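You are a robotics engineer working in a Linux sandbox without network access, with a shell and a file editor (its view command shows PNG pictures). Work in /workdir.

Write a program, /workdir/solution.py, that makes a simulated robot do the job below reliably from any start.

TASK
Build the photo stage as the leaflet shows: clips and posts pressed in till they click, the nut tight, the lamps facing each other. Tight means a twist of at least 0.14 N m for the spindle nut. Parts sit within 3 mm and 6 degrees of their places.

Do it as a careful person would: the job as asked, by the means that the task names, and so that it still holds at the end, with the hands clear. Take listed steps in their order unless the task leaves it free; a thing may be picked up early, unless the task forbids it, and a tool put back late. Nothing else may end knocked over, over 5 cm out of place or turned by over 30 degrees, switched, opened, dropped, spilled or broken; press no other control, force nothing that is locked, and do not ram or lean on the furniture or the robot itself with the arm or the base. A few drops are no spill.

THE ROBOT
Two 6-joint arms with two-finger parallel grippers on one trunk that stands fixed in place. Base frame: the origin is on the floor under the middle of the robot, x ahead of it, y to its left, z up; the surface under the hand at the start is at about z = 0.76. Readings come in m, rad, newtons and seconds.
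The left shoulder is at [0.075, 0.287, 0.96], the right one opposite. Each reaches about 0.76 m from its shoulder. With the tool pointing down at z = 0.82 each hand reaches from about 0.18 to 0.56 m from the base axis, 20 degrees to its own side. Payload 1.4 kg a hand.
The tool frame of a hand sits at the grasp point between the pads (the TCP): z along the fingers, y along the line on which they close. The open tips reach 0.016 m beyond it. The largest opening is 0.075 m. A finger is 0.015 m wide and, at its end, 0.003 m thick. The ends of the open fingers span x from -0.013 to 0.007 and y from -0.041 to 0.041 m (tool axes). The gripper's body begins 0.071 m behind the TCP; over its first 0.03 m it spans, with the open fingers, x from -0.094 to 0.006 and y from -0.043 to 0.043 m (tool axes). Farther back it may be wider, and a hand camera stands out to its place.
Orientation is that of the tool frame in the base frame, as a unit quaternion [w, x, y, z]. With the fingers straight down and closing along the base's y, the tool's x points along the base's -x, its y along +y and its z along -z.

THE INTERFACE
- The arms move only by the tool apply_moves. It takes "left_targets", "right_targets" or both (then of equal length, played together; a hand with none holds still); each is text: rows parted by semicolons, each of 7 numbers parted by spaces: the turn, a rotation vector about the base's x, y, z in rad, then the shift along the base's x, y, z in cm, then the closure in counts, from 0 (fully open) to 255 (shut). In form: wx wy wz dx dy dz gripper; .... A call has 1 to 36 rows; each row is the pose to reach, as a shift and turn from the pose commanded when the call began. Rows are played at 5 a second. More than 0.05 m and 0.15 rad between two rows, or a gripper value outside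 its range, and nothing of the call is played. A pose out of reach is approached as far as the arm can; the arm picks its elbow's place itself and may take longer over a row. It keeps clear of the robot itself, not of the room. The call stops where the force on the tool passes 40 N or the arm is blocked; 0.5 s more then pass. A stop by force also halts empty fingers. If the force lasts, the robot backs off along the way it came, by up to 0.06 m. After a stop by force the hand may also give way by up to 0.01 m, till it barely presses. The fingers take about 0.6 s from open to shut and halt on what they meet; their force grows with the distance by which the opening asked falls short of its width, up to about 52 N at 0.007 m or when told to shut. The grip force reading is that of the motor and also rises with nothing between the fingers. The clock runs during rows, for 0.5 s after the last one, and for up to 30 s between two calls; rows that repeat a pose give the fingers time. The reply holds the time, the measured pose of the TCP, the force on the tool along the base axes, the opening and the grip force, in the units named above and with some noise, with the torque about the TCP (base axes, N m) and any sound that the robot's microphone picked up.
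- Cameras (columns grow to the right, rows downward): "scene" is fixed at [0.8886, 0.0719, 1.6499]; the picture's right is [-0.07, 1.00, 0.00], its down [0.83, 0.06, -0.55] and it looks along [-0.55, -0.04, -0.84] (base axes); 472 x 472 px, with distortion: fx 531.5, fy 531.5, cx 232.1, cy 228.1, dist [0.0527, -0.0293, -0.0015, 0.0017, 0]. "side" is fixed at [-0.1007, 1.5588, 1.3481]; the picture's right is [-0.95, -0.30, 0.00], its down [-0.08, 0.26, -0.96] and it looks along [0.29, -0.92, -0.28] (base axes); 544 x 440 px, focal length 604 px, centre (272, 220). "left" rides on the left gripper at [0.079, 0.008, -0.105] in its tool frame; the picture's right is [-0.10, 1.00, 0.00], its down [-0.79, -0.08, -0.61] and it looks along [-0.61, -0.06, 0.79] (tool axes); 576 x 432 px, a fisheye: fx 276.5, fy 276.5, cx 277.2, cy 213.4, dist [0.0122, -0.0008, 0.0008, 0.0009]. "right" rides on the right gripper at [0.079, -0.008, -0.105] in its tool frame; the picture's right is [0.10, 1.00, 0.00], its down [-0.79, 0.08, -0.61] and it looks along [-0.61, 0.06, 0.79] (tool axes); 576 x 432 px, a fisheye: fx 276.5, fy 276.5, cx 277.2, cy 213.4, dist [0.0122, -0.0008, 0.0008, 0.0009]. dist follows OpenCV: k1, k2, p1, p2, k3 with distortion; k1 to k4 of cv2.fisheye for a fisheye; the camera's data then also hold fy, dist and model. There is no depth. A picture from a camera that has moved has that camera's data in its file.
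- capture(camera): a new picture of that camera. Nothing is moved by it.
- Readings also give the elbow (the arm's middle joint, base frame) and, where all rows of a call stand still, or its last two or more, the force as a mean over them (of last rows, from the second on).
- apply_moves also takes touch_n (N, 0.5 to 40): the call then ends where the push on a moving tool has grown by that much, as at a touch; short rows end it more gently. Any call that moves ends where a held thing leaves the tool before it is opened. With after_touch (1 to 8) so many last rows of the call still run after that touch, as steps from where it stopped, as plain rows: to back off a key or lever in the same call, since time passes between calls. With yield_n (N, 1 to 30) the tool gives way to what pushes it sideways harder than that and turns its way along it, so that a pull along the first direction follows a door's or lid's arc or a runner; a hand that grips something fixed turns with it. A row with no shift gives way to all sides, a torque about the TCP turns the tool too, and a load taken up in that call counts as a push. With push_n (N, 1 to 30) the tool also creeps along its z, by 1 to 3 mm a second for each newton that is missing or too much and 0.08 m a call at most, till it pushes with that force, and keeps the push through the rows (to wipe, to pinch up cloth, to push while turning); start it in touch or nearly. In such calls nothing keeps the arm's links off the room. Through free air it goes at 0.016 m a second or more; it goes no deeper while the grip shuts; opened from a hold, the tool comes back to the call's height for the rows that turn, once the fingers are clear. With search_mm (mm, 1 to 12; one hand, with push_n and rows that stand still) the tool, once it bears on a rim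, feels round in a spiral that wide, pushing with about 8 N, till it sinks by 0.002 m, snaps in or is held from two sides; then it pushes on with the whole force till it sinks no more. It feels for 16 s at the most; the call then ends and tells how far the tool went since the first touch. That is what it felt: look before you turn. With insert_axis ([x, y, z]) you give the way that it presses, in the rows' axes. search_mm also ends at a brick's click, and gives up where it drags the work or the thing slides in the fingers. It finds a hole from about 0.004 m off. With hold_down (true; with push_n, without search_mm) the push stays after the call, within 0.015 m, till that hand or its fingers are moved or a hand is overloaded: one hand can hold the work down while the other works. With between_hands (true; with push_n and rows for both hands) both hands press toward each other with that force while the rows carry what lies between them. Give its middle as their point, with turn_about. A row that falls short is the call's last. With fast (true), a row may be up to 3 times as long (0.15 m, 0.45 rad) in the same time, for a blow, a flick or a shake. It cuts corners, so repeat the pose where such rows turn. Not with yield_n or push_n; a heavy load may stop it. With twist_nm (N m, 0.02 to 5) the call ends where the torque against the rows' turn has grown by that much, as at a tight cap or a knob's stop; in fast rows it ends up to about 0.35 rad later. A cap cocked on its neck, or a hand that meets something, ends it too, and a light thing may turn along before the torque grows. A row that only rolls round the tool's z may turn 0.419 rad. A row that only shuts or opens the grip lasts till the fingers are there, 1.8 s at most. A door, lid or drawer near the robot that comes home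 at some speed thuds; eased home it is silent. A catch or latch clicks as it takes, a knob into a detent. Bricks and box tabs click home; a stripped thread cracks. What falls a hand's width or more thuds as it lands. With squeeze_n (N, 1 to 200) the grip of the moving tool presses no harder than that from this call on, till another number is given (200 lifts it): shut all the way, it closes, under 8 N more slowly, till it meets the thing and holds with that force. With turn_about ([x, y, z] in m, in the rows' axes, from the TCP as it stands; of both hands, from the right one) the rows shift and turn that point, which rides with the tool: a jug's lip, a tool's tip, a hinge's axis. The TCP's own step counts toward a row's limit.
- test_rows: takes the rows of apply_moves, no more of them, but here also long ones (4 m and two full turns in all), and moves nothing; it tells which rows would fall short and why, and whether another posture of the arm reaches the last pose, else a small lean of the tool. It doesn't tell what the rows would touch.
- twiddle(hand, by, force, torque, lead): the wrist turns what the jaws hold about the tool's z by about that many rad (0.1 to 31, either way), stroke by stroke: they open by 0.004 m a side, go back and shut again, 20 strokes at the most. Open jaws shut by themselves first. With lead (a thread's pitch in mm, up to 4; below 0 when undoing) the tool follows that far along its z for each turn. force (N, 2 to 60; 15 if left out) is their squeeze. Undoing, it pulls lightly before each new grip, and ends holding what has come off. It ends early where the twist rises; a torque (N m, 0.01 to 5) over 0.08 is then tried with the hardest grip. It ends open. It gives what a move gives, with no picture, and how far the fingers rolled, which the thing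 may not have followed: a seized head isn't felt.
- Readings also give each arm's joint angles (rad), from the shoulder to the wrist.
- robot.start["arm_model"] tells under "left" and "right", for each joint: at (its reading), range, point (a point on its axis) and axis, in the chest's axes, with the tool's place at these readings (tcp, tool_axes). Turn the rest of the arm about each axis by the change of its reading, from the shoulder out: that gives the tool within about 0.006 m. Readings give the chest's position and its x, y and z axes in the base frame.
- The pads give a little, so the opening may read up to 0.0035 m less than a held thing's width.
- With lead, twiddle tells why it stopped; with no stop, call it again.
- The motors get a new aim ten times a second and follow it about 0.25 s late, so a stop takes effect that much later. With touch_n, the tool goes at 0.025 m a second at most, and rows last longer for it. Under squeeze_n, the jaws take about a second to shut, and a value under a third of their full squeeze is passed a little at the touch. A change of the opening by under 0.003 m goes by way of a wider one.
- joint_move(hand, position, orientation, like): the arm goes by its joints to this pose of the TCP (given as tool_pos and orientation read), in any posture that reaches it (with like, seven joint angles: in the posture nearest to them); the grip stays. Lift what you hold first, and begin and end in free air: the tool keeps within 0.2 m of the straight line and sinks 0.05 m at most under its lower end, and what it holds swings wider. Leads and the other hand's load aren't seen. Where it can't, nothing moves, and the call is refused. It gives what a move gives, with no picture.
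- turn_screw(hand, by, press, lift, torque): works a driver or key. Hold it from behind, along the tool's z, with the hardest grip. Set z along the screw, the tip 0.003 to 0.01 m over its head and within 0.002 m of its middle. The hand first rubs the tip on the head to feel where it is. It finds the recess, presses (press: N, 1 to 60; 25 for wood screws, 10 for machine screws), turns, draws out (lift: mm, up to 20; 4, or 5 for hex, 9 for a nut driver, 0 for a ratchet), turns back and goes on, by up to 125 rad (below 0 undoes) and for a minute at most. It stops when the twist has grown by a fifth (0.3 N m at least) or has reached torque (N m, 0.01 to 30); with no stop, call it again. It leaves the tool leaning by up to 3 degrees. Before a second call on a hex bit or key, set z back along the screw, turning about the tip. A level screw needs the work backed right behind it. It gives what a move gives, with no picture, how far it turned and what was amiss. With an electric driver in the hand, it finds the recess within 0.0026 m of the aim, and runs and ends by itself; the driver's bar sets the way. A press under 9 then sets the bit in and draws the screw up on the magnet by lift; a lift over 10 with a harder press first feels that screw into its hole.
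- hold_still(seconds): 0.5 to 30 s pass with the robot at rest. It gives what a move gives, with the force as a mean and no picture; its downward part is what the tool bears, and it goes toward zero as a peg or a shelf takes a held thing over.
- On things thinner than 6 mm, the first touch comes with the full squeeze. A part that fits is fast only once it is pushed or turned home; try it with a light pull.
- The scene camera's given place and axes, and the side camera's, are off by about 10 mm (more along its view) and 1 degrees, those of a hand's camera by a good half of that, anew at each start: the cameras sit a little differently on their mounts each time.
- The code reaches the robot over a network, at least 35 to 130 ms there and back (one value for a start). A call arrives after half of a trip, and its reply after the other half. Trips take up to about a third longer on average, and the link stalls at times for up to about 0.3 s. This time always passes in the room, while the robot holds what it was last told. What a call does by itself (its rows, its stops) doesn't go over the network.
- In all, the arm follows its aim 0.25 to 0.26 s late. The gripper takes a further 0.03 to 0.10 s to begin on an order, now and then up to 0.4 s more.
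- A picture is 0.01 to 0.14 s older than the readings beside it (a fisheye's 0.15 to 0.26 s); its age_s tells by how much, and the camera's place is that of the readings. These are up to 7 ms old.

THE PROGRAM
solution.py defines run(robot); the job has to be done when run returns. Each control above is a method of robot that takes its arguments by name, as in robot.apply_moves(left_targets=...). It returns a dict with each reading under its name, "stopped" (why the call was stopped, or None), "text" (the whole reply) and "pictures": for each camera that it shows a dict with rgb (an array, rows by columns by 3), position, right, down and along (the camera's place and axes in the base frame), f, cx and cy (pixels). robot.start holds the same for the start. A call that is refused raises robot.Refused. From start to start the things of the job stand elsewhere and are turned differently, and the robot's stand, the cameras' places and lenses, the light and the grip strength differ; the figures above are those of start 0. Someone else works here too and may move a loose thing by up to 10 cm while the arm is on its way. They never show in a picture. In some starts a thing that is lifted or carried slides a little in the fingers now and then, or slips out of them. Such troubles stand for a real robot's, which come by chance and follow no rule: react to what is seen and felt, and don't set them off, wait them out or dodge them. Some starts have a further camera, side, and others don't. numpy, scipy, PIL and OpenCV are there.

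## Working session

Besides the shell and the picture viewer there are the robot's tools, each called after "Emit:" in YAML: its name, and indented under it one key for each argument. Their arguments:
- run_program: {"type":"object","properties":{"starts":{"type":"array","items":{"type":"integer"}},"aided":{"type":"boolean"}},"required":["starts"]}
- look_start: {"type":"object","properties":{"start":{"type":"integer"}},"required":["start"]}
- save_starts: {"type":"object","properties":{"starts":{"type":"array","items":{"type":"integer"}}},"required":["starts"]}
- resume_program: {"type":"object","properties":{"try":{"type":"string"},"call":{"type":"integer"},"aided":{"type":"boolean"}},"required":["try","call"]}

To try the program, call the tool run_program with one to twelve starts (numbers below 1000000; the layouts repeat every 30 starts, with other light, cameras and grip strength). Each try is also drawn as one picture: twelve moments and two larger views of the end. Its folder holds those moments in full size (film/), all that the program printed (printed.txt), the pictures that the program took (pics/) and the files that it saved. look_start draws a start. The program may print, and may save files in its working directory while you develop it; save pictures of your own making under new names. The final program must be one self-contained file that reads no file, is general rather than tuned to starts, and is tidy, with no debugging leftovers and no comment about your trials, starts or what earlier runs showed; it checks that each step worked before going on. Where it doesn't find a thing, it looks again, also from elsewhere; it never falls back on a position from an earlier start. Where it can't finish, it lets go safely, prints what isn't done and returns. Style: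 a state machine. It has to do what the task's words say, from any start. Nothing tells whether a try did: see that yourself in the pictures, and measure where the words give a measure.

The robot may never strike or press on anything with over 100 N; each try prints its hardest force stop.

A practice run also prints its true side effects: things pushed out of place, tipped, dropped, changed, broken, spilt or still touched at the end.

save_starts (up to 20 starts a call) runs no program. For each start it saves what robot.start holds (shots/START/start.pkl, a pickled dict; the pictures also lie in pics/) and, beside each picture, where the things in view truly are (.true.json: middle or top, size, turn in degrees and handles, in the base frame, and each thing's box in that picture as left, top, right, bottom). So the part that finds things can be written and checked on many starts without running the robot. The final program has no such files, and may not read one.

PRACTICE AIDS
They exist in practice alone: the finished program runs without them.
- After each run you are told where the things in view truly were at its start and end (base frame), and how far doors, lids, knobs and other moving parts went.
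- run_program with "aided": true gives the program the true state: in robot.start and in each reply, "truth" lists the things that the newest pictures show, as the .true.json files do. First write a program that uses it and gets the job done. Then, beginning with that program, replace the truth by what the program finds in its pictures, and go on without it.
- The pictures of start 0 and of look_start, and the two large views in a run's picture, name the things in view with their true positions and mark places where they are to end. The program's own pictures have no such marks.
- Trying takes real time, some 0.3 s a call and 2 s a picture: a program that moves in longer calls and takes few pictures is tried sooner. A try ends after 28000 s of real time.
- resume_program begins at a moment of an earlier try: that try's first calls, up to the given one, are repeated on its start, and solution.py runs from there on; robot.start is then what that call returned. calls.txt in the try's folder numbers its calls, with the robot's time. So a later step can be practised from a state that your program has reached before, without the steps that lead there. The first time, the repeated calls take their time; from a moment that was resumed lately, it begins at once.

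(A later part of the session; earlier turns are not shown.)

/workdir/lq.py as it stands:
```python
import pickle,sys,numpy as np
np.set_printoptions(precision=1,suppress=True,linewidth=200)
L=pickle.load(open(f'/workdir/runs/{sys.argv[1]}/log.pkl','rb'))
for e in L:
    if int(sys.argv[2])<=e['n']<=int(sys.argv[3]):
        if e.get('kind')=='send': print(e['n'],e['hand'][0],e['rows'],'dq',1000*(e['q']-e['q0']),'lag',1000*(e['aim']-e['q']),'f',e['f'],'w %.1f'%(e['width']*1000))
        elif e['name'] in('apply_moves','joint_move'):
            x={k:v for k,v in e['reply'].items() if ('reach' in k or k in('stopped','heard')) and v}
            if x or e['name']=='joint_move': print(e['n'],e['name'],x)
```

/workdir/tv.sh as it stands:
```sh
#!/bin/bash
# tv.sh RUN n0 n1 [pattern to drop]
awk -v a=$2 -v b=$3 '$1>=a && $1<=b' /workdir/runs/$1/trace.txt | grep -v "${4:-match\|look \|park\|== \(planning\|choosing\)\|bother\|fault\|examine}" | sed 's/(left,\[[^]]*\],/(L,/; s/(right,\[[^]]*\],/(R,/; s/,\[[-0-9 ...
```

View /workdir/runs/014_start13/film.png

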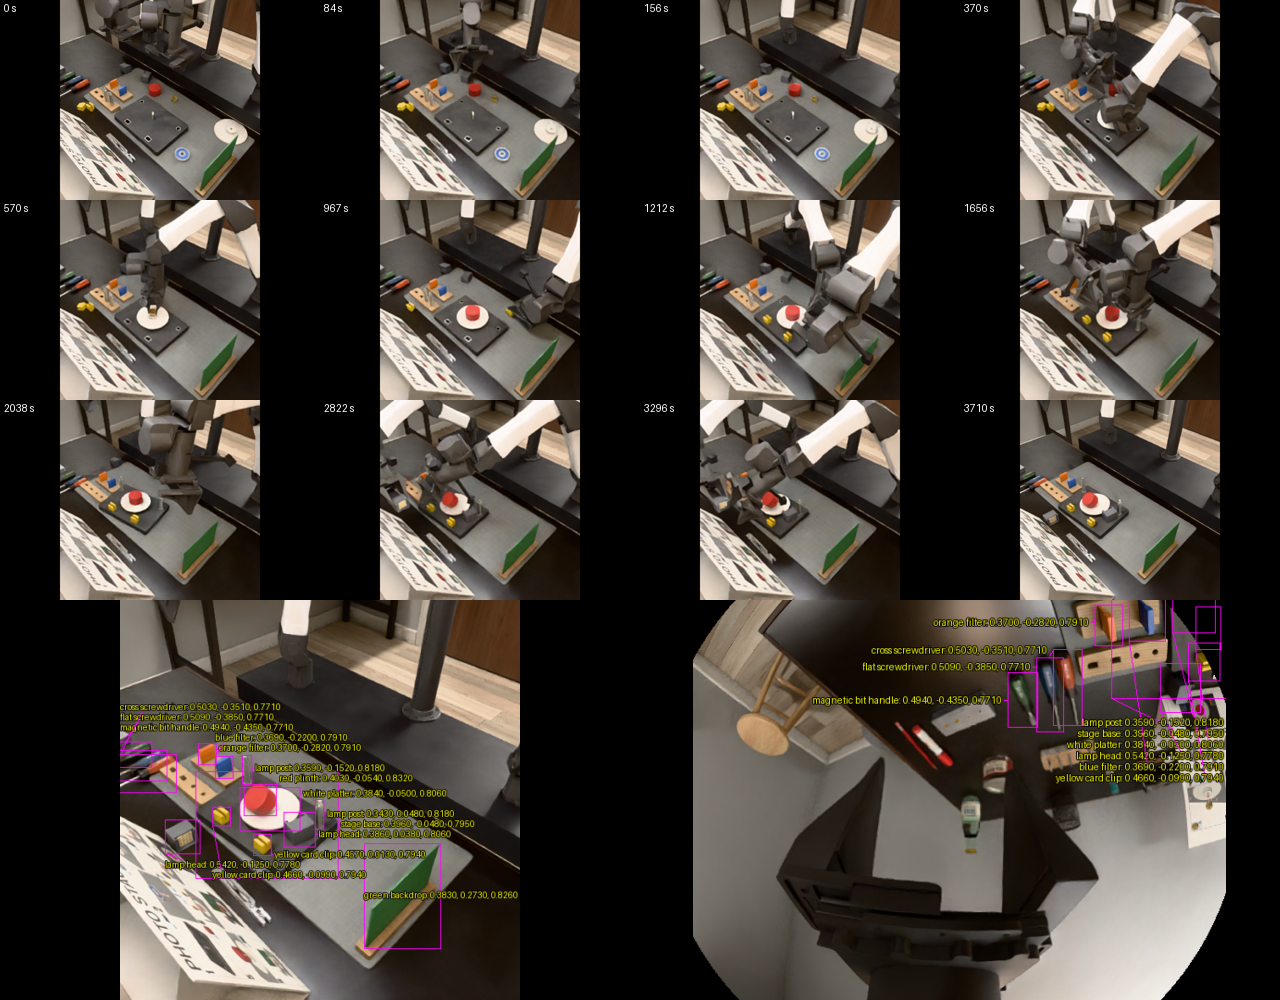

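```bash
cd /workdir; W=200 ./tv.sh 014_start13 640 800 "look \|park\|== \(planning\|choosing\)\|fault\|examine\|dip\|push\|mistaken\|loose"; echo ...; W=200 ./tv.sh 014_start13 915 975 "look \|== \(planning\|choosing\)\|fault\|examine\|push\|mistaken"
```

```text
648 1368 [628] aim_at (left lamp,(0,0),0.001) -> 0.01596 | [-1.2 1.3 0.3] mm [-11.4 -0.7 28.1]
650 1369 match lamp q 0.61 n 180 s 0.45 [ 3.2 3.9 -1. ] [-6.3 0.9 0.4]
650 1369 match base q 0.68 n 174 s 0.53 [-0.2 -0. 0.3] [ 1.5 -0.6 -0.8]
650 1369 match post q 0.00 n 0 s 0.00 [0. 0. 0.] [0. 0. 0.]
652 1370 match lamp q 0.34 n 58 s 0.19 [ 0.1 -0.3 -0. ] [0.5 0.6 2.8]
652 1370 match base q 0.93 n 86 s 0.78 [0.1 0.1 0.2] [-1. -0.1 0.4]
652 1370 match post q 0.64 n 59 s 0.46 [ 0.4 -0.3 -0. ] [ 0. 0.4 -0.9]
652 1370 [648] sight (left lamp,(left,right)) -> None | [ 1.7 5.4 -0.7] mm [-18.1 0.7 29. ]
673 1402 [652] aim_at (left lamp,(0,0),0.0004) -> 0.0224 | [0.5 1. 0.1] mm [-15.5 3.4 33.4]
693 1430 [673] aim_at (left lamp,(0,0),0.001) -> 0.02088 | [-1.1 1.6 0.2] mm [-13.9 2.7 34.4]
695 1431 match lamp q 0.56 n 164 s 0.41 [ 0.2 -1.3 0.2] [ 0.1 0. -0.3]
695 1431 match base q 0.64 n 165 s 0.51 [ 0.1 -0.1 0.2] [ 2.6 -0.6 -0.3]
695 1431 match post q 0.00 n 0 s 0.00 [0. 0. 0.] [0. 0. 0.]
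697 1433 match lamp q 0.32 n 57 s 0.20 [-0.1 0.2 -0. ] [0.6 0.1 0.2]
697 1433 match base q 0.96 n 95 s 0.80 [ 0.1 -0.1 0.1] [-0.5 0.4 0.1]
697 1433 match post q 0.70 n 65 s 0.48 [0. 0.1 0. ] [ 0.1 0.4 -0.6]
697 1433 [693] sight (left lamp,(left,right)) -> None | [-0.9 0.4 0.1] mm [-15.6 3.1 34.2]
717 1462 [697] aim_at (left lamp,(0,0),0.0004) -> 0.02051 | [-0.6 1.4 0. ] mm [-13.4 2.8 34.6]
737 1490 [717] aim_at (left lamp,(1.5,0),0.0004) -> 0.02157 | [-0.7 1.3 0.3] mm [-13. 3. 34.5]
757 1519 [737] aim_at (left lamp,(-1.5,0),0.0004) -> 0.01767 | [-0.7 1.2 0.4] mm [-12. 2.6 34.8]
777 1547 [757] aim_at (left lamp,(0,1.5),0.0004) -> 0.01784 | [-1.1 1. 0.2] mm [-11. 2.9 34.9]
797 1576 [777] aim_at (left lamp,(0,-1.5),0.0004) -> 0.01917 | [-0.8 0.8 0.1] mm [-12.1 1.7 34.1]
...
922 1753 [902] aim_at (left lamp,(-2,2),0.0004) -> 0.01393 | [-0.3 0. 0.3] mm [-10. 1.6 33. ]
922 1753 [617] insert (left lamp) RAISED Trouble('the left lamp does not go into its seat')
922 1753 TROUBLE the left lamp does not go into its seat
922 1753 == retreating left lamp 
923 1755 [923] plan ([0.3545 0.1445 0.8481],left lamp,Grasp) -> Plan(Opt(left 0.00 w36 z[ 0.0144 -0.0587 -0.9982] at [0.3476 0.1467 0.9236]), seat, Opt(left 0.00 w36 z[ 0. -0.0537 -0.9986] at [0.3545 
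923 1755 == seating left lamp 
924 1763 [923] park (right) -> None 
928 1766 match lamp q 0.51 n 146 s 0.38 [-0.1 -1.1 0.2] [ 0.4 -0. -1.8]
928 1766 match lamp loose q 0.57 n 140 s 0.40 [0. 4.6 0.3] [ 0.2 0. -3.2]
928 1766 match base q 0.70 n 181 s 0.58 [ 0.1 -0.2 -0.2] [ 4. -0.6 0. ]
928 1766 match base loose q 0.67 n 212 s 0.49 [ 0.1 -0. -0.2] [ 1. -0.6 -0.1]
928 1766 match post q 0.00 n 0 s 0.00 [0. 0. 0.] [0. 0. 0.]
928 1766 [926] sight (left lamp,(left)) -> None | [-0.7 -1.3 0.2] mm [-9.6 1.5 32.7]
930 1776 [929] watch (right,left lamp) -> True 
950 1804 [930] aim_at (left lamp,(0,0),0.001) -> 0.01372 | [-0.6 -0.4 0.1] mm [-7.4 1.6 32.7]
952 1805 match lamp q 0.55 n 159 s 0.41 [0.1 0.6 0.1] [-0.5 0.1 1.1]
952 1805 match lamp loose q 0.54 n 151 s 0.41 [ 0.1 -3.8 0.4] [ 1.5 0.2 -4.3]
952 1805 match base q 0.72 n 222 s 0.54 [0.1 0. 0. ] [-1.8 0.4 -0.1]
952 1805 match base loose q 0.74 n 226 s 0.54 [0.1 0. 0. ] [-1.9 0.4 -0. ]
952 1805 match post q 0.00 n 0 s 0.00 [0. 0. 0.] [0. 0. 0.]
954 1807 match lamp q 0.17 n 47 s 0.12 [-0. -1.1 0. ] [ 2. -0. -1.8]
954 1807 match lamp loose q 0.94 n 203 s 0.73 [ -2.8 -29.4 1.2] [ 15.1 -0.9 -15.6]
954 1807 match base q 0.96 n 142 s 0.73 [ 0. 0. -0.] [1.4 0.2 0.2]
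954 1807 match base loose q 0.97 n 138 s 0.74 [-0. 0.1 0.1] [1.5 0.5 0.1]
954 1807 match post q 0.75 n 60 s 0.58 [0.1 0.1 0. ] [-0.2 -0.1 -0.1]
954 1807 [950] sight (left lamp,(left,right)) -> None | [ -3.3 -29.1 1.3] mm [ 7.4 -0.2 18.4]
954 1807 [923] insert (left lamp) RAISED Trouble('out of reach of the left hand')
954 1807 TROUBLE out of reach of the left hand
954 1807 == retreating left lamp 
955 1810 [955] plan ([0.3562 0.1445 0.8481],left lamp,Grasp) -> Plan(Opt(left 0.00 w36 z[ 0.0091 -0.0619 -0.998 ] at [0.3676 0.1448 0.9109]), board, Opt(left 0.78 w36 z[-0.1531 -0.472 -0.8682] at [0.2
955 1810 == setting_down left lamp 
958 1819 match lamp q 0.85 n 201 s 0.64 [ 0.5 0.9 -0.9] [-1.5 -0. -0.4]
958 1819 match lamp loose q 0.84 n 196 s 0.64 [-0.3 1.1 -0.8] [-1.6 -0.4 -0.6]
959 1821 [958] reach (L,0.003) -> 0.001541 | [ 0.2 -0.1 71.3] mm [-96.5 -87. -76.8] strain [0. 0. 0.05 0. 0. 0. ]
960 1822 [959] touch_down (left) -> None | [ 0.1 0.4 71.3] mm [-97.4 -88. -82.3] strain [ 0. 0. 0.32 -0.14 0. 0. ]
963 1827 [955] put_down (lamp) -> None 
963 1827 [963] plan ([0.3562 0.1445 0.8481],left lamp,None) -> Plan(Opt(left 0.49 w46 z[-0.1632 0.0594 -0.9848] at [0.2588 0.0565 0.7657]), seat, Opt(left 0.02 w46 z[ 0.0041 0.1776 -0.9841] at [0.3562
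963 1827 == taking left lamp 
964 1834 [963] park (right) -> None 
970 1844 [963] grip (lamp,Opt(left 0.49 w46 z[-0.1632 0.0594 -0.9848] at [0.2588 0.0565 0.7657])) RAISED Trouble('the left hand was stopped on its way')
970 1844 TROUBLE the left hand was stopped on its way
970 1844 == retreating left lamp 
971 1846 [971] plan ([0.3562 0.1445 0.8481],left lamp,None) -> Plan(Opt(left 0.49 w46 z[-0.1632 0.0594 -0.9848] at [0.2588 0.0565 0.7657]), seat, Opt(left 0.02 w46 z[ 0.0041 0.1776 -0.9841] at [0.3562
971 1846 == taking left lamp 
974 1850 match lamp q 0.42 n 95 s 0.21 [-0. -0.1 -3.7] [-2.7 -2.7 1.1]
974 1850 match lamp loose q 0.37 n 83 s 0.22 [-0.4 1.1 -0.3] [ 8.2 -11.3 -0.6]
974 1850 [971] grip (lamp,Opt(left 0.49 w46 z[-0.1632 0.0594 -0.9848] at [0.2588 0.0565 0.7657])) RAISED Lost('the lamp is not where it was')
974 1850 TROUBLE the lamp is not where it was
974 1850 == retreating left lamp 
974 1850 == seeking left lamp 
974 1850 [974] park (right) -> None 
```

```bash
cd /workdir; W=220 ./tv.sh 014_start13 585 640 "look \|== \(planning\|choosing\)\|fault\|examine\|push\|match base"; grep "found lamp" runs/014_start13/trace.txt; python lq.py 014_start13 616 640;  python lq.py 014_start13 960 971
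```

```text
586 1250 match post q 0.72 n 78 s 0.49 [-1.2 -0.1 -0. ] [-0.5 -1.3 0.4]
586 1250 match post loose q 0.45 n 85 s 0.31 [-1.1 2. -0. ] [-14. 4.6 -6.6]
586 1250 [584] sight (right post,(right)) -> None | [-0.2 -2.1 -0. ] mm [ 6.1 0.5 34.5]
588 1259 [587] watch (left,right post) -> True 
591 1264 [588] aim_at (right post,(0,0),0.001) -> 0.0002946 | [ 0.6 -2.1 -0. ] mm [ 5.4 2.9 26.6]
593 1264 match post q 0.73 n 75 s 0.50 [-0.3 -0.5 -0. ] [ 0.1 -0.2 0.8]
593 1264 match post loose q 0.64 n 63 s 0.48 [-1.1 -2.7 -0.2] [ 4.2 -1.7 0.1]
595 1266 match post q 0.92 n 54 s 0.69 [0.4 1. 0. ] [-1.1 -0.6 0.8]
595 1266 match post loose q 0.90 n 53 s 0.69 [ 0.1 1. -0. ] [-1. -1. 0.7]
595 1266 [591] sight (right post,(right,left)) -> None | [ 0.8 -1.7 -0. ] mm [ 5. 2.6 28.7]
602 1276 [595] aim_at (right post,(0,0),0.0004) -> 0.0002776 | [ 1.1 -2.4 -0. ] mm [ 6.1 3.2 28.6]
603 1278 [602] dip (right,0.02063) -> True | [-0.5 -0.3 0. ] mm [-0.2 -1.4 11.7] strain [0. 0.23 0. 0. 0. 0. ]
603 1278 [602] land (right post,(0,0)) -> None | [-0.5 -0.3 0. ] mm [-0.2 -1.4 11.7]
604 1282 [603] enter (right post) -> True | [-0.7 -0.3 0. ] mm [-0.2 -1.4 3.7]
605 1283 HEARD snap
605 1283 [604] slide_home (right post) -> True | [-0.7 -0.3 0. ] mm [ 0.3 -0.9 -0. ]
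605 1283 [581] insert (right post) -> None | [-0.7 -0.3 0. ] mm [ 0.3 -0.9 -0. ]
608 1288 == finishing right post 
608 1288 [608] bother (left lamp,lamp) -> 1.184 
608 1288 [608] bother (right lamp,lamp) -> 20 
608 1288 [608] bother (left lamp,lamp) -> 20 
608 1288 [608] bother (right lamp,lamp) -> 1.962 
608 1288 [608] plan ([0.3526 0.1441 0.8484],left lamp,None) -> Plan(Opt(left 1.18 w36 z[-0.0642 -0.0274 -0.9976] at [ 0.2168 -0.1643 0.7656]), seat, Opt(left 0.00 w36 z[-0.0699 0.0012 -0.9976] at [0.3526 0.1441 0.8484]))
608 1288 == taking left lamp 
609 1297 [608] park (right) -> None 
612 1305 match lamp q 0.78 n 204 s 0.56 [-0. 0.1 0.6] [-0.9 0.6 -0.3]
612 1305 match lamp loose q 0.78 n 204 s 0.56 [-0. 0.2 0.5] [-0.9 0.6 -0.3]
612 1305 [612] mistaken (view#612,lamp) -> False 
614 1310 [613] reach (left) -> 0.0005501 | [-0. 0.1 24.5] mm [-136.5 -307.8 -82.9] strain [0. 0. 0.02 0. 0. 0. ]
616 1313 [614] close_on (lamp,left,Grasp) -> True width 35.2 of 36.0
616 1313 [608] grip (lamp,Opt(left 1.18 w36 z[-0.0642 -0.0274 -0.9976] at [ 0.2168 -0.1643 0.7656])) -> True 
617 1316 [617] plan ([0.3526 0.144 0.8484],left lamp,Grasp) -> Plan(Opt(left 0.00 w36 z[-0.0615 -0.0259 -0.9978] at [ 0.2177 -0.1639 0.8088]), seat, Opt(left 0.00 w36 z[-0.0678 0.0011 -0.9977] at [0.3526 0.144 0.8484])) 
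617 1316 == seating left lamp 
626 1328 match lamp q 0.45 n 120 s 0.30 [ 3. 3. -1.2] [-3.6 0.5 2.4]
626 1328 match lamp loose q 0.42 n 103 s 0.24 [ 2.8 -9.2 1.3] [16.8 1.4 -7.7]
626 1328 match post q 0.00 n 0 s 0.00 [0. 0. 0.] [0. 0. 0.]
626 1328 [624] sight (left lamp,(left)) -> None | [-0.3 -0.9 0.5] mm [-5.1 1.2 37.7]
628 1339 [627] watch (right,left lamp) -> True 
74 174   found lamp 0.73 [ 0.2168 -0.1643  0.7836] z [0. 0. 1.] x [ 0.3924 -0.9198  0.    ]
74 174   found lamp 0.67 [ 0.2361 -0.2925  0.781 ] z [-0.0018 -0.1553  0.9879] x [-0.9999 -0.0147 -0.0041]
984 1863   found lamp 0.71 [ 0.2554 -0.0177  0.7837] z [ 0. -0.  1.] x [ 0.9439 -0.3301 -0.    ]
1239 2350   found lamp 0.67 [ 0.2385 -0.3677  0.7794] z [-0.0008 -0.1459  0.9893] x [-1.      0.0021 -0.0005]
1260 2394   found lamp 0.59 [ 0.2379 -0.3674  0.7802] z [ 0.0051 -0.1459  0.9893] x [-1.      0.0046  0.0059]
1311 2510     found lamp 0.56 [ 0.2399 -0.3686  0.7775] z [-0.0171 -0.1426  0.9896] x [-0.9999  0.0023 -0.0169]
616 l 1 dq [-0.1 -0.   0.   0.  -0.   0. ] lag [ -8.8  29.8  11.3 -15.2  14.5  12.2] f [0.4, 3.4, 3.5] w 35.2
617 l 8 dq [   7.1  -45.7 -103.   146.9    3.8   -4.9] lag [  2.6 -41.7 -13.8  13.4  10.8  -9.3] f [-1.3, 0.3, -2.3] w 35.3
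618 l 20 dq [  685.7  -486.7   536.7    -7.6    54.1 -1118.8] lag [  7.4  36.3  13.2 -49.4  10.6  -8. ] f [-0.9, -0.1, 3.9] w 35.0
619 joint_move {}
620 l 3 dq [-0.1  8.1 -9.2  4.9 -5.   1.2] lag [  1.5  30.7 -19.2 -57.5 -16.9  14.9] f [-4.0, 1.9, 3.6] w 35.0
621 joint_move {}
622 l 3 dq [-0.8  1.7  0.  -1.5 -0.5  3.4] lag [  0.6  30.4  19.8 -59.1  -1.6  12.8] f [-1.7, 0.4, 3.6] w 35.0
623 joint_move {}
624 l 2 dq [ 2.5  0.  -0.7  3.1  1.4 -0.1] lag [ 3.7 -1.4 -4.3  8.4  9.1  8.9] f [-0.2, -0.3, -0.1] w 35.0
625 l 1 dq [ 0.1 -0.   0.   0.   0.1 -0. ] lag [ 3.6 -1.4 -4.4  8.3  9.   8.9] f [-0.7, -0.4, 0.0] w 35.0
627 l 4 dq [  2.5  11.5  22.8 -11.7 -28.7 -13.6] lag [  7.5  34.5   8.9 -75.8   8.7  -8.6] f [-2.0, -0.7, 2.5] w 35.0
628 r 25 dq [1196.1  759.9 -214.8 -838.2  940.9  878. ] lag [  2.9  26.6 -29.4  -0.5  20.4  24.3] f [-3.1, -1.7, -0.5] w 74.9
629 l 4 dq [-4.6  4.4 -7.5  4.9  4.   4.1] lag [ -6.4  26.4 -27.7 -73.3  45.   10.2] f [-5.2, 0.7, 1.9] w 35.0
630 l 2 dq [ 4.8 -0.8  1.   8.8 -1.9 -1.8] lag [ 1.4 -0.1 -6.4  2.8 13.4 10.6] f [-2.4, -1.9, 0.2] w 35.0
631 l 7 dq [ 0.1 -0.2  0.2 -6.5  2.3  1.4] lag [  6.1  -0.7  -5.6 -28.   36.1   7.4] f [-1.7, -1.8, 2.3] w 35.0
632 l 1 dq [ 0.2 -0.1  0.   5.2 -2.   0.2] lag [ 6.  -0.8 -5.4  4.8 15.2  8.6] f [-0.5, -0.4, 1.5] w 35.0
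633 l 7 dq [-0.  -0.2  0.  -4.9  1.9  1.2] lag [  6.2  -0.8  -5.5 -30.4  41.4   7.6] f [-2.2, -0.2, 0.5] w 35.0
634 l 1 dq [ 0.  -0.1 -0.   5.2 -1.7 -0. ] lag [ 6.2 -0.9 -5.4  3.1 16.6  8.8] f [-0.9, -0.4, 0.8] w 35.0
635 l 7 dq [ 0.2  0.5 -0.6 -5.2  2.   3.7] lag [  6.   -1.5  -4.8 -32.4  43.5   5.1] f [-2.7, 1.4, 0.5] w 35.0
636 l 1 dq [ 0.2  0.1 -0.3  6.8 -0.4  0.2] lag [ 6.  -1.1 -5.1 -0.  17.   8.6] f [-2.4, 0.1, 0.4] w 35.0
637 l 7 dq [-0.3 -0.5  0.6 -7.1  0.4 -5. ] lag [  6.5  -0.5  -6.  -33.6  44.1  10.9] f [-1.4, -0.6, 0.2] w 35.0
638 l 1 dq [ 0.   0.3 -0.4  5.4 -2.1 -1.8] lag [ 6.2 -1.2 -5.  -0.3 19.6 10.2] f [-1.2, -1.3, -1.2] w 35.0
639 l 7 dq [ 0.   0.   0.5 -5.7  1.8  2.9] lag [  6.2  -1.   -5.9 -35.6  45.8   5.6] f [-3.1, -1.0, -0.6] w 35.0
640 l 1 dq [ 0.   0.1 -0.1  5.1 -1.5  0. ] lag [ 6.2 -1.1 -5.3 -1.3 19.   8.4] f [-1.5, -1.1, 0.7] w 35.0
960 l 4 dq [ -0.6  25.4   3.2 -25.7  -7.7   1.1] lag [ -9.6  26.4  15.6 -44.8 -14.4  17.9] f [0.3, 2.9, 4.1] w 35.1
961 l 2 dq [ 5.9 -0.  -0.2 -0.2 -0.  -0.3] lag [-3.2  0.1 -6.5  4.7 17.6 12. ] f [-1.0, -0.7, 0.8] w 35.1
962 l 2 dq [-0.  -0.4 -0.3  0.2  5.6  0.3] lag [-3.2  0.4 -6.2  4.6 11.9 11.7] f [0.7, -0.7, -0.7] w 49.9
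963 l 8 dq [   1.4 -153.1  -48.5  189.7    1.7   -5.2] lag [  4.  -21.  -24.4  22.2  10.2  -8.1] f [-1.1, -0.5, -2.4] w 49.9
964 r 26 dq [-1232.8  -608.7  -100.4  1091.4  -712.3  -290.2] lag [ -2.4 -17.3 -19.9  17.4 -25.2 -17.1] f [-0.5, -0.8, -1.1] w 74.9
965 l 14 dq [ -349.9   349.3  -615.3   673.7   598.4 -1152.7] lag [ -65.7   30.4  -58.7 -135.5 -127.2  -65.8] f [1.7, 16.3, 2.3] w 73.6
966 joint_move {}
967 l 4 dq [ -7.1   1.7  -3.2  -9.8 -14.3  -3.2] lag [ -65.7   28.6  -56.3 -179.7 -172.4  -64.5] f [-0.5, 17.4, 2.0] w 73.7
968 joint_move {}
969 l 4 dq [ -6.6   6.3  -8.7  -5.1 -13.9  -9. ] lag [ -67.1   23.6  -49.1 -186.5 -175.7  -58.9] f [-1.1, 20.0, 4.9] w 73.5
970 joint_move {}
971 l 8 dq [  5.1 -74.7 -85.9 141.7  -0.1  -6. ] lag [  0.6 -23.7 -24.3  25.4 -15.  -10.9] f [0.1, -0.2, -1.3] w 74.9
```

```bash
cd /workdir && ls && wc -l src/*.py && cat build.sh
```

```text
aa.py
build.sh
calls.py
cr.py
cr2.py
crop.py
d1.py
dev.py
ed.py
fake.py
g1.pkl
g1.py
g10.py
g11.py
g2.py
g3.py
g4.py
g5.py
g6.pkl
g6.py
g7.py
g8.pkl
g8.py
g9.py
h1.py
h2.py
h3.py
k1.py
lg.py
lm.py
log.pkl
lq.py
m2.py
mkres.py
mont.py
n1.py
ov.py
p1.py
p2.py
pd.py
pics
plot.py
py
q1.py
q2.py
q3.py
q4.py
r1.py
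r2.py
r3.py
r4.py
runs
sh.py
shots
sl.py
solution.py
src
src_bak1
src_bak2
src_bak3
src_old
st.py
start0
sub.py
sv.py
t1.py
t2.py
t3.py
tb.py
tm.py
tt.py
tv.sh
v
   166 src/arm.py
   215 src/body.py
    80 src/cam.py
    47 src/e1.py
    49 src/e2.py
   103 src/e3.py
    31 src/e4.py
    81 src/e5.py
    71 src/e6.py
    59 src/find.py
   308 src/fit.py
   362 src/fitter.py
   157 src/ground.py
   222 src/job.py
   198 src/kin.py
   167 src/parts.py
   325 src/plan.py
   135 src/rec.py
   126 src/room.py
   194 src/search.py
    33 src/seats.py
   136 src/skills.py
    10 src/state.py
   106 src/survey.py
   170 src/world.py
  3551 total
#!/bin/bash
cd /workdir/src; cat kin.py cam.py fit.py parts.py arm.py world.py find.py ground.py room.py plan.py seats.py body.py survey.py search.py skills.py fitter.py job.py $(for f in "$@"; do echo $f.py; done) > ../solution.py; cd ..; python -c "import solution"
```

```bash
cd /workdir && cat src/kin.py src/arm.py
```

```text
import collections
import copy
import functools
import itertools

import numpy as np
import cv2
from scipy.spatial import ConvexHull
from scipy.spatial.distance import cdist
from scipy.spatial.transform import Rotation

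HANDS = ('left', 'right')
SIDE = {'left': 1.0, 'right': -1.0}
OTHER = {'left': 'right', 'right': 'left'}
UP = np.array([0.0, 0.0, 1.0])
DOWN = np.diag([-1.0, 1.0, -1.0])


# ---------------------------------------------------------------- geometry

def rot(v):
    return cv2.Rodrigues(np.asarray(v, float))[0]


def rotvec(R):
    v = np.array([R[2, 1] - R[1, 2], R[0, 2] - R[2, 0], R[1, 0] - R[0, 1]]) / 2
    sin, cos = np.sqrt(v @ v), (R[0, 0] + R[1, 1] + R[2, 2] - 1) / 2
    if cos < -0.9:
        return Rotation.from_matrix(R).as_rotvec()
    return v * (np.arctan2(sin, cos) / sin if sin > 1e-9 else 1.0)


def rx(a):
    c, s = np.cos(a), np.sin(a)
    return np.array([[1, 0, 0], [0, c, -s], [0, s, c]])


def ry(a):
    c, s = np.cos(a), np.sin(a)
    return np.array([[c, 0, s], [0, 1, 0], [-s, 0, c]])


def rz(a):
    c, s = np.cos(a), np.sin(a)
    return np.array([[c, -s, 0], [s, c, 0], [0, 0, 1]])


def pose(R=None, p=(0, 0, 0)):
    T = np.eye(4)
    if R is not None:
        T[:3, :3] = R
    T[:3, 3] = p
    return T


def inv(T):
    return pose(T[:3, :3].T, -T[:3, :3].T @ T[:3, 3])


def apply(T, pts):
    return np.asarray(pts, float) @ T[:3, :3].T + T[:3, 3]


def shifted(T, d):
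    return pose(T[:3, :3], T[:3, 3] + d)


def unit(v):
    v = np.asarray(v, float)
    return v / (np.linalg.norm(v, axis=-1, keepdims=True) + 1e-12)


def wrap(a, period=2 * np.pi):
    return (a + period / 2) % period - period / 2


def gap(A, B):
    """Distance and angle between two poses."""
    return np.linalg.norm(A[:3, 3] - B[:3, 3]), np.linalg.norm(rotvec(A[:3, :3] @ B[:3, :3].T))


def nudged(T, e):
    """A pose turned about its own origin by e[:3] and shifted by e[3:]."""
    return pose(rot(e[:3]) @ T[:3, :3], T[:3, 3] + e[3:])


def offset(A, B):
    """The nudge that takes pose B to pose A."""
    return np.r_[rotvec(A[:3, :3] @ B[:3, :3].T), A[:3, 3] - B[:3, 3]]


def spread(tilt, turn, level, height):
    """A covariance of nudges from standard deviations in degrees and mm."""
    return np.diag(np.r_[np.radians([tilt, tilt, turn]), np.array([level, level, height]) / 1000] ** 2)


def about(cov, lever):
    """A covariance of nudges about some point, as seen at another that lies by the lever from it."""
    A = np.eye(6)
    A[3:, :3] = np.cross(np.eye(3), lever).T
    return A @ cov @ A.T


def heading_of(T):
    return np.arctan2(T[1, 0], T[0, 0])


def between(A, B, s):
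    return pose(rot(s * rotvec(B[:3, :3] @ A[:3, :3].T)) @ A[:3, :3], (1 - s) * A[:3, 3] + s * B[:3, 3])


# ---------------------------------------------------------------- arm kinematics
# Joint angles are kept as turns about the base's own axes, the same for both arms:
# shoulder yaw, three pitches, wrist swing, wrist roll.

UPPER, FORE, FORE_RISE = 0.264, np.hypot(0.245, 0.06), np.arctan2(0.06, 0.245)
WRIST_DROP, TCP_AT = 0.074, np.array([0.044, 0.0, 0.1663])
Q_LOW = np.array([-2.5, -1.53, 0.035, -1.535, -1.535, -2.059])
Q_HIGH = np.array([2.5, 2.05, 3.05, 1.535, 1.535, 2.059])


def shoulder(hand):
    return np.array([0.06, 0.3 * SIDE[hand], 0.96])


def joints_of(hand, read):
    s = SIDE[hand]
    return np.array([-s * read[0], read[1], read[3], read[4], s * (read[5] - np.pi / 2), s * read[6]])


def chain(hand, q):
    """Points on the joint axes, the axes and the tool pose."""
    R1 = rz(q[0])
    p1 = shoulder(hand)
    p2 = p1 + 0.02 * R1[:, 0]
    p3 = p2 + R1 @ ry(q[1]) @ [0, 0, UPPER]
    p4 = p3 + R1 @ ry(q[1] + q[2] - np.pi / 2 - FORE_RISE) @ [FORE, 0, 0]
    R4 = R1 @ ry(q[1] + q[2] + q[3] - np.pi)
    p5 = p4 - WRIST_DROP * R4[:, 2]
    R5 = R4 @ rx(q[4])
    R = R5 @ rz(q[5]) @ DOWN
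    points = np.array([p1, p2, p3, p4, p5, p5])
    axes = np.array([UP, R1[:, 1], R1[:, 1], R1[:, 1], R4[:, 0], R5[:, 2]])
    return points, axes, pose(R, p5 + R @ TCP_AT)


def forward(hand, q):
    return chain(hand, q)[2]


def jacobian(hand, q, at=None):
    """Turn and shift of the tool (or of a point that rides with it) for each joint."""
    points, axes, T = chain(hand, q)
    return np.vstack([axes.T, np.cross(axes, (T[:3, 3] if at is None else at) - points).T])


def weight_torque(hand, q):
    """Roughly what the links' weight does to each joint, in N m."""
    P, axes, T = chain(hand, q)
    links = [(1, 1.2, (P[1] + P[2]) / 2), (2, 1.0, (P[2] + P[3]) / 2), (3, 0.45, (P[3] + P[4]) / 2),
             (5, 1.0, apply(T, [-0.035, 0, -0.1]))]
    return sum(9.81 * mass * (np.arange(6) <= last) * (axes * np.cross(UP, centre - P)).sum(1)
               for last, mass, centre in links)


def inverse(hand, T):
    """Joint angles for a tool pose, or None where the arm is too short."""
    w = T[:3, 3] - T[:3, :3] @ TCP_AT - shoulder(hand)
    yaw = np.arctan2(w[1], w[0])
    M = rz(-yaw) @ T[:3, :3] @ DOWN
    swing = -np.arcsin(np.clip(M[1, 2], -1, 1))
    pitch, roll = np.arctan2(M[0, 2], M[2, 2]), np.arctan2(M[1, 0], M[1, 1])
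    r = np.hypot(w[0], w[1]) + WRIST_DROP * np.sin(pitch) - 0.02
    z = w[2] + WRIST_DROP * np.cos(pitch)
    c = (r * r + z * z - UPPER ** 2 - FORE ** 2) / (2 * UPPER * FORE)
    if abs(c) > 1:
        return None
    bend = np.arccos(c)
    q2 = np.arctan2(r, z) - np.arctan2(FORE * np.sin(bend), UPPER + FORE * c)
    q3 = bend + FORE_RISE
    return np.array([yaw, q2, q3, wrap(pitch + np.pi - q2 - q3), swing, roll])


def leeway(q):
    """How far (rad) the arm is from its joint ends, from being stretched out, and from folding its hand onto it."""
    if q is None:
        return -1.0
    return min((q - Q_LOW).min(), (Q_HIGH - q).min(), 0.5 * (q[2] - FORE_RISE - 0.15), 1.255 + 0.3 * q[2] - q[3])


def read_pose(reply, hand):
    w, x, y, z = reply[hand + '_orientation']
    return pose(Rotation.from_quat([x, y, z, w]).as_matrix(), reply[hand + '_tool_pos'])


def tool_pose(p, heading, lean):
    """Fingers down with their back to the heading, then leant out along it."""
    return pose(rz(heading) @ ry(-lean) @ DOWN, p)


# ---------------------------------------------------------------- driving a soft arm
# A joint moves only once its aim leads it by its friction, which grows with its load.
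# Tables of friction hold the lead (rad) for turning ahead, then for turning back.

FRICTION = np.array([[7, 6, 6, 19, 16, 15.5], [7.3, 9, 8, 18, 16.5, 15.5]]) / 1000
FRICTION_PER_NM = np.array([[0, 1.9, 1.9, 3, 0, 0], [0, 2.7, 2.7, 8, 0, 0]]) / 1000
STIFFNESS = np.array([80.0, 80.0, 80.0, 10.0, 10.0, 10.0])
EASY = np.array([0.7, 0.0, 0.0, 0.6, 0.7, 0.7])
OPENING, EMPTY = 0.075, 0.0005


class Trouble(Exception):
    """A step that did not work out."""


class Arm:
    """Sends joint aims as rows, and leads each joint by as much as its friction holds it back."""

    def __init__(self, robot, hand):
        self.robot, self.hand = robot, hand
        self.friction = FRICTION.copy()
        self.grip, self.aim, self.heard, self.mate = 0, None, [], None
        self.read(robot.start, True)

    def band(self, q):
        return self.friction + FRICTION_PER_NM * np.abs(weight_torque(self.hand, q))

    def read(self, reply, stopped=False):
        """Takes in the readings; a stop sets the commanded pose to about where the hand is."""
        hand = self.hand
        q = joints_of(hand, reply[hand + '_joint angles'])
        weights = np.r_[[0.4] * 3, [4.0] * 3][:, None]
        J = jacobian(hand, q) * weights
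        miss = offset(read_pose(reply, hand), forward(hand, q)) * weights[:, 0]
        self.q = q + np.linalg.solve(J.T @ J + np.eye(6), J.T @ miss)
        if stopped:
            self.aim = self.q
        self.width = reply[hand + '_width']
        self.reply = reply
        lag, (ahead, back) = self.aim - self.q, self.band(self.q)
        self.play = np.clip(lag / np.array([0.005, 0.025, 0.02, 0.02, 0.012, 0.012]), -1, 1)
        self.strain = lag - np.clip(lag, -1.2 * back, 1.2 * ahead)
        self.load = weight_torque(hand, self.q) - STIFFNESS * self.strain

    def anchor(self):
        """Makes the commanded pose known by asking for the present one."""
        T = forward(self.hand, self.q)
        x, y, z, w = Rotation.from_matrix(T[:3, :3]).as_quat()
        try:
            reply = self.robot.joint_move(hand=self.hand, position=T[:3, 3].tolist(), orientation=[w, x, y, z])
        except self.robot.Refused:
            return
        self.aim = self.q
        self.take_in(reply, bool(reply['stopped']))

    def take_in(self, reply, stopped):
        self.heard += [reply['heard']] if reply.get('heard') else []
        self.read(reply, stopped)
        self.mate.read(reply, stopped)

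    def send(self, aims, grip=None, **options):
        """Plays joint aims, one a row; tells whether they ran to their end."""
        self.grip = self.grip if grip is None else grip
        steps, last = [], self.aim
        for aim in aims:
            aim = np.clip(aim, Q_LOW, Q_HIGH)
            aim[2] = max(aim[2], FORE_RISE + 0.1)
            far, turn = gap(forward(self.hand, last), forward(self.hand, aim))
            n = int(max(far / 0.04, turn / 0.13)) + 1
            steps += [last + (aim - last) * (i + 1) / n for i in range(n)]
            last = aim
        for i in range(0, len(steps), 36):
            start = forward(self.hand, self.aim)
            rows = [offset(forward(self.hand, q), start) * [1, 1, 1, 100, 100, 100] for q in steps[i:i + 36]]
            text = ';'.join(' '.join('%.6f' % v for v in row) + ' %d' % self.grip for row in rows)
            reply = self.robot.apply_moves(**{self.hand + '_targets': text}, **options)
            self.aim = steps[i:i + 36][-1]
            self.take_in(reply, bool(reply['stopped']))
            if reply['stopped'] or any('out of reach' in key for key in reply):
                self.anchor()
                self.mate.anchor()
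                return False
        return True

    def lead(self, goals):
        """The aims that bring the joints through these angles."""
        at, aim, aims = self.q, self.aim - self.strain, []
        for goal in goals:
            moves, (ahead, back) = np.abs(goal - at) > 0.0006, self.band(goal)
            aim = np.where(moves, goal + np.where(goal > at, ahead, -back), aim)
            at = np.where(moves, goal, at)
            aims.append(aim)
        return aims

    def note_friction(self, side, joints, gain):
        """Learns from the lag at which joints have come to rest."""
        lag = (self.aim - self.q) * (1 - 2 * side)
        self.friction[side] += gain * joints * np.clip(lag - self.band(self.q)[side], -0.008, 0.008)
        self.friction = np.clip(self.friction, FRICTION - [0.004, *[0.008] * 5], FRICTION + 0.008)

    def follow(self, goals, grip=None):
        """Goes through joint angles in free air."""
        way, aims = goals[-1] - ([self.q] + goals)[max(0, len(goals) - 5)], self.lead(goals)
        if not self.send(aims + aims[-1:], grip):
            return False
        for side in (0, 1):
            self.note_friction(side, way * (1 - 2 * side) > 0.012, 0.15)
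        return True

    def easy_aim(self, q):
        """The aim at which the joints rest at q well within their friction, their play always to the same side."""
        ahead, back = self.band(q)
        return q + (ahead - back) / 2 + EASY * (ahead + back) / 2

    def ease(self):
        """Takes all strain off the joints."""
        n = 2 + int(np.abs(self.strain).max() / 0.04)
        goal = self.easy_aim(self.q)
        return self.send([self.aim + (goal - self.aim) * (i + 1) / n for i in range(n)])

    def swing(self, goal, joints):
        """Brings some joints to their goals with a short run-up, always from the same side; the others rest."""
        goal = np.where(joints, goal, self.q)
        (ahead, back), rest = self.band(goal), self.easy_aim(goal)
        run = np.array([0.006, 0.008, 0.008, 0.012, 0.012, 0.012])
        start = np.minimum(goal - run, self.q)
        first = np.where(start < self.q, start - back, self.aim)
        aims = [first, first] + [goal + ahead - (goal - start) * s for s in (0.8, 0.35, 0.08, 0, 0)]
        if not self.send([np.where(joints, aim, rest) for aim in aims]):
            return False
        self.note_friction(0, joints, 0.25)
        return self.send([self.easy_aim(self.q)])

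    def dip(self, angle, pace):
        """Turns the shoulder's pitch alone, which takes the hand down (or up) on an arc."""
        ahead, back = self.band(self.q)[:, 1]
        n = int(abs(angle) / pace) + 2
        aims = np.tile(self.aim, (n + 2, 1))
        aims[:, 1] = self.q[1] + (ahead if angle > 0 else -back) + angle * np.minimum(np.arange(n + 2) / n, 1)
        return self.send(list(aims))

    def rest(self, rows=2):
        return self.send([self.aim] * rows)

    def open_to(self, width):
        self.send([self.aim] * 2, counts(width))
        for _ in range(2):
            if self.width < width - 0.004:
                self.rest()

    def shut(self, force):
        self.send([self.aim] * 6, 255, squeeze_n=force)
        for _ in range(3):
            width = self.width
            self.rest(1)
            if abs(self.width - width) < 0.0005:
                break

    def clicked(self):
        return any(word in sound for sound in self.heard for word in ('snap', 'click'))


def counts(width):
    return int(round(255 * np.clip(1 - width / OPENING, 0, 1)))
```

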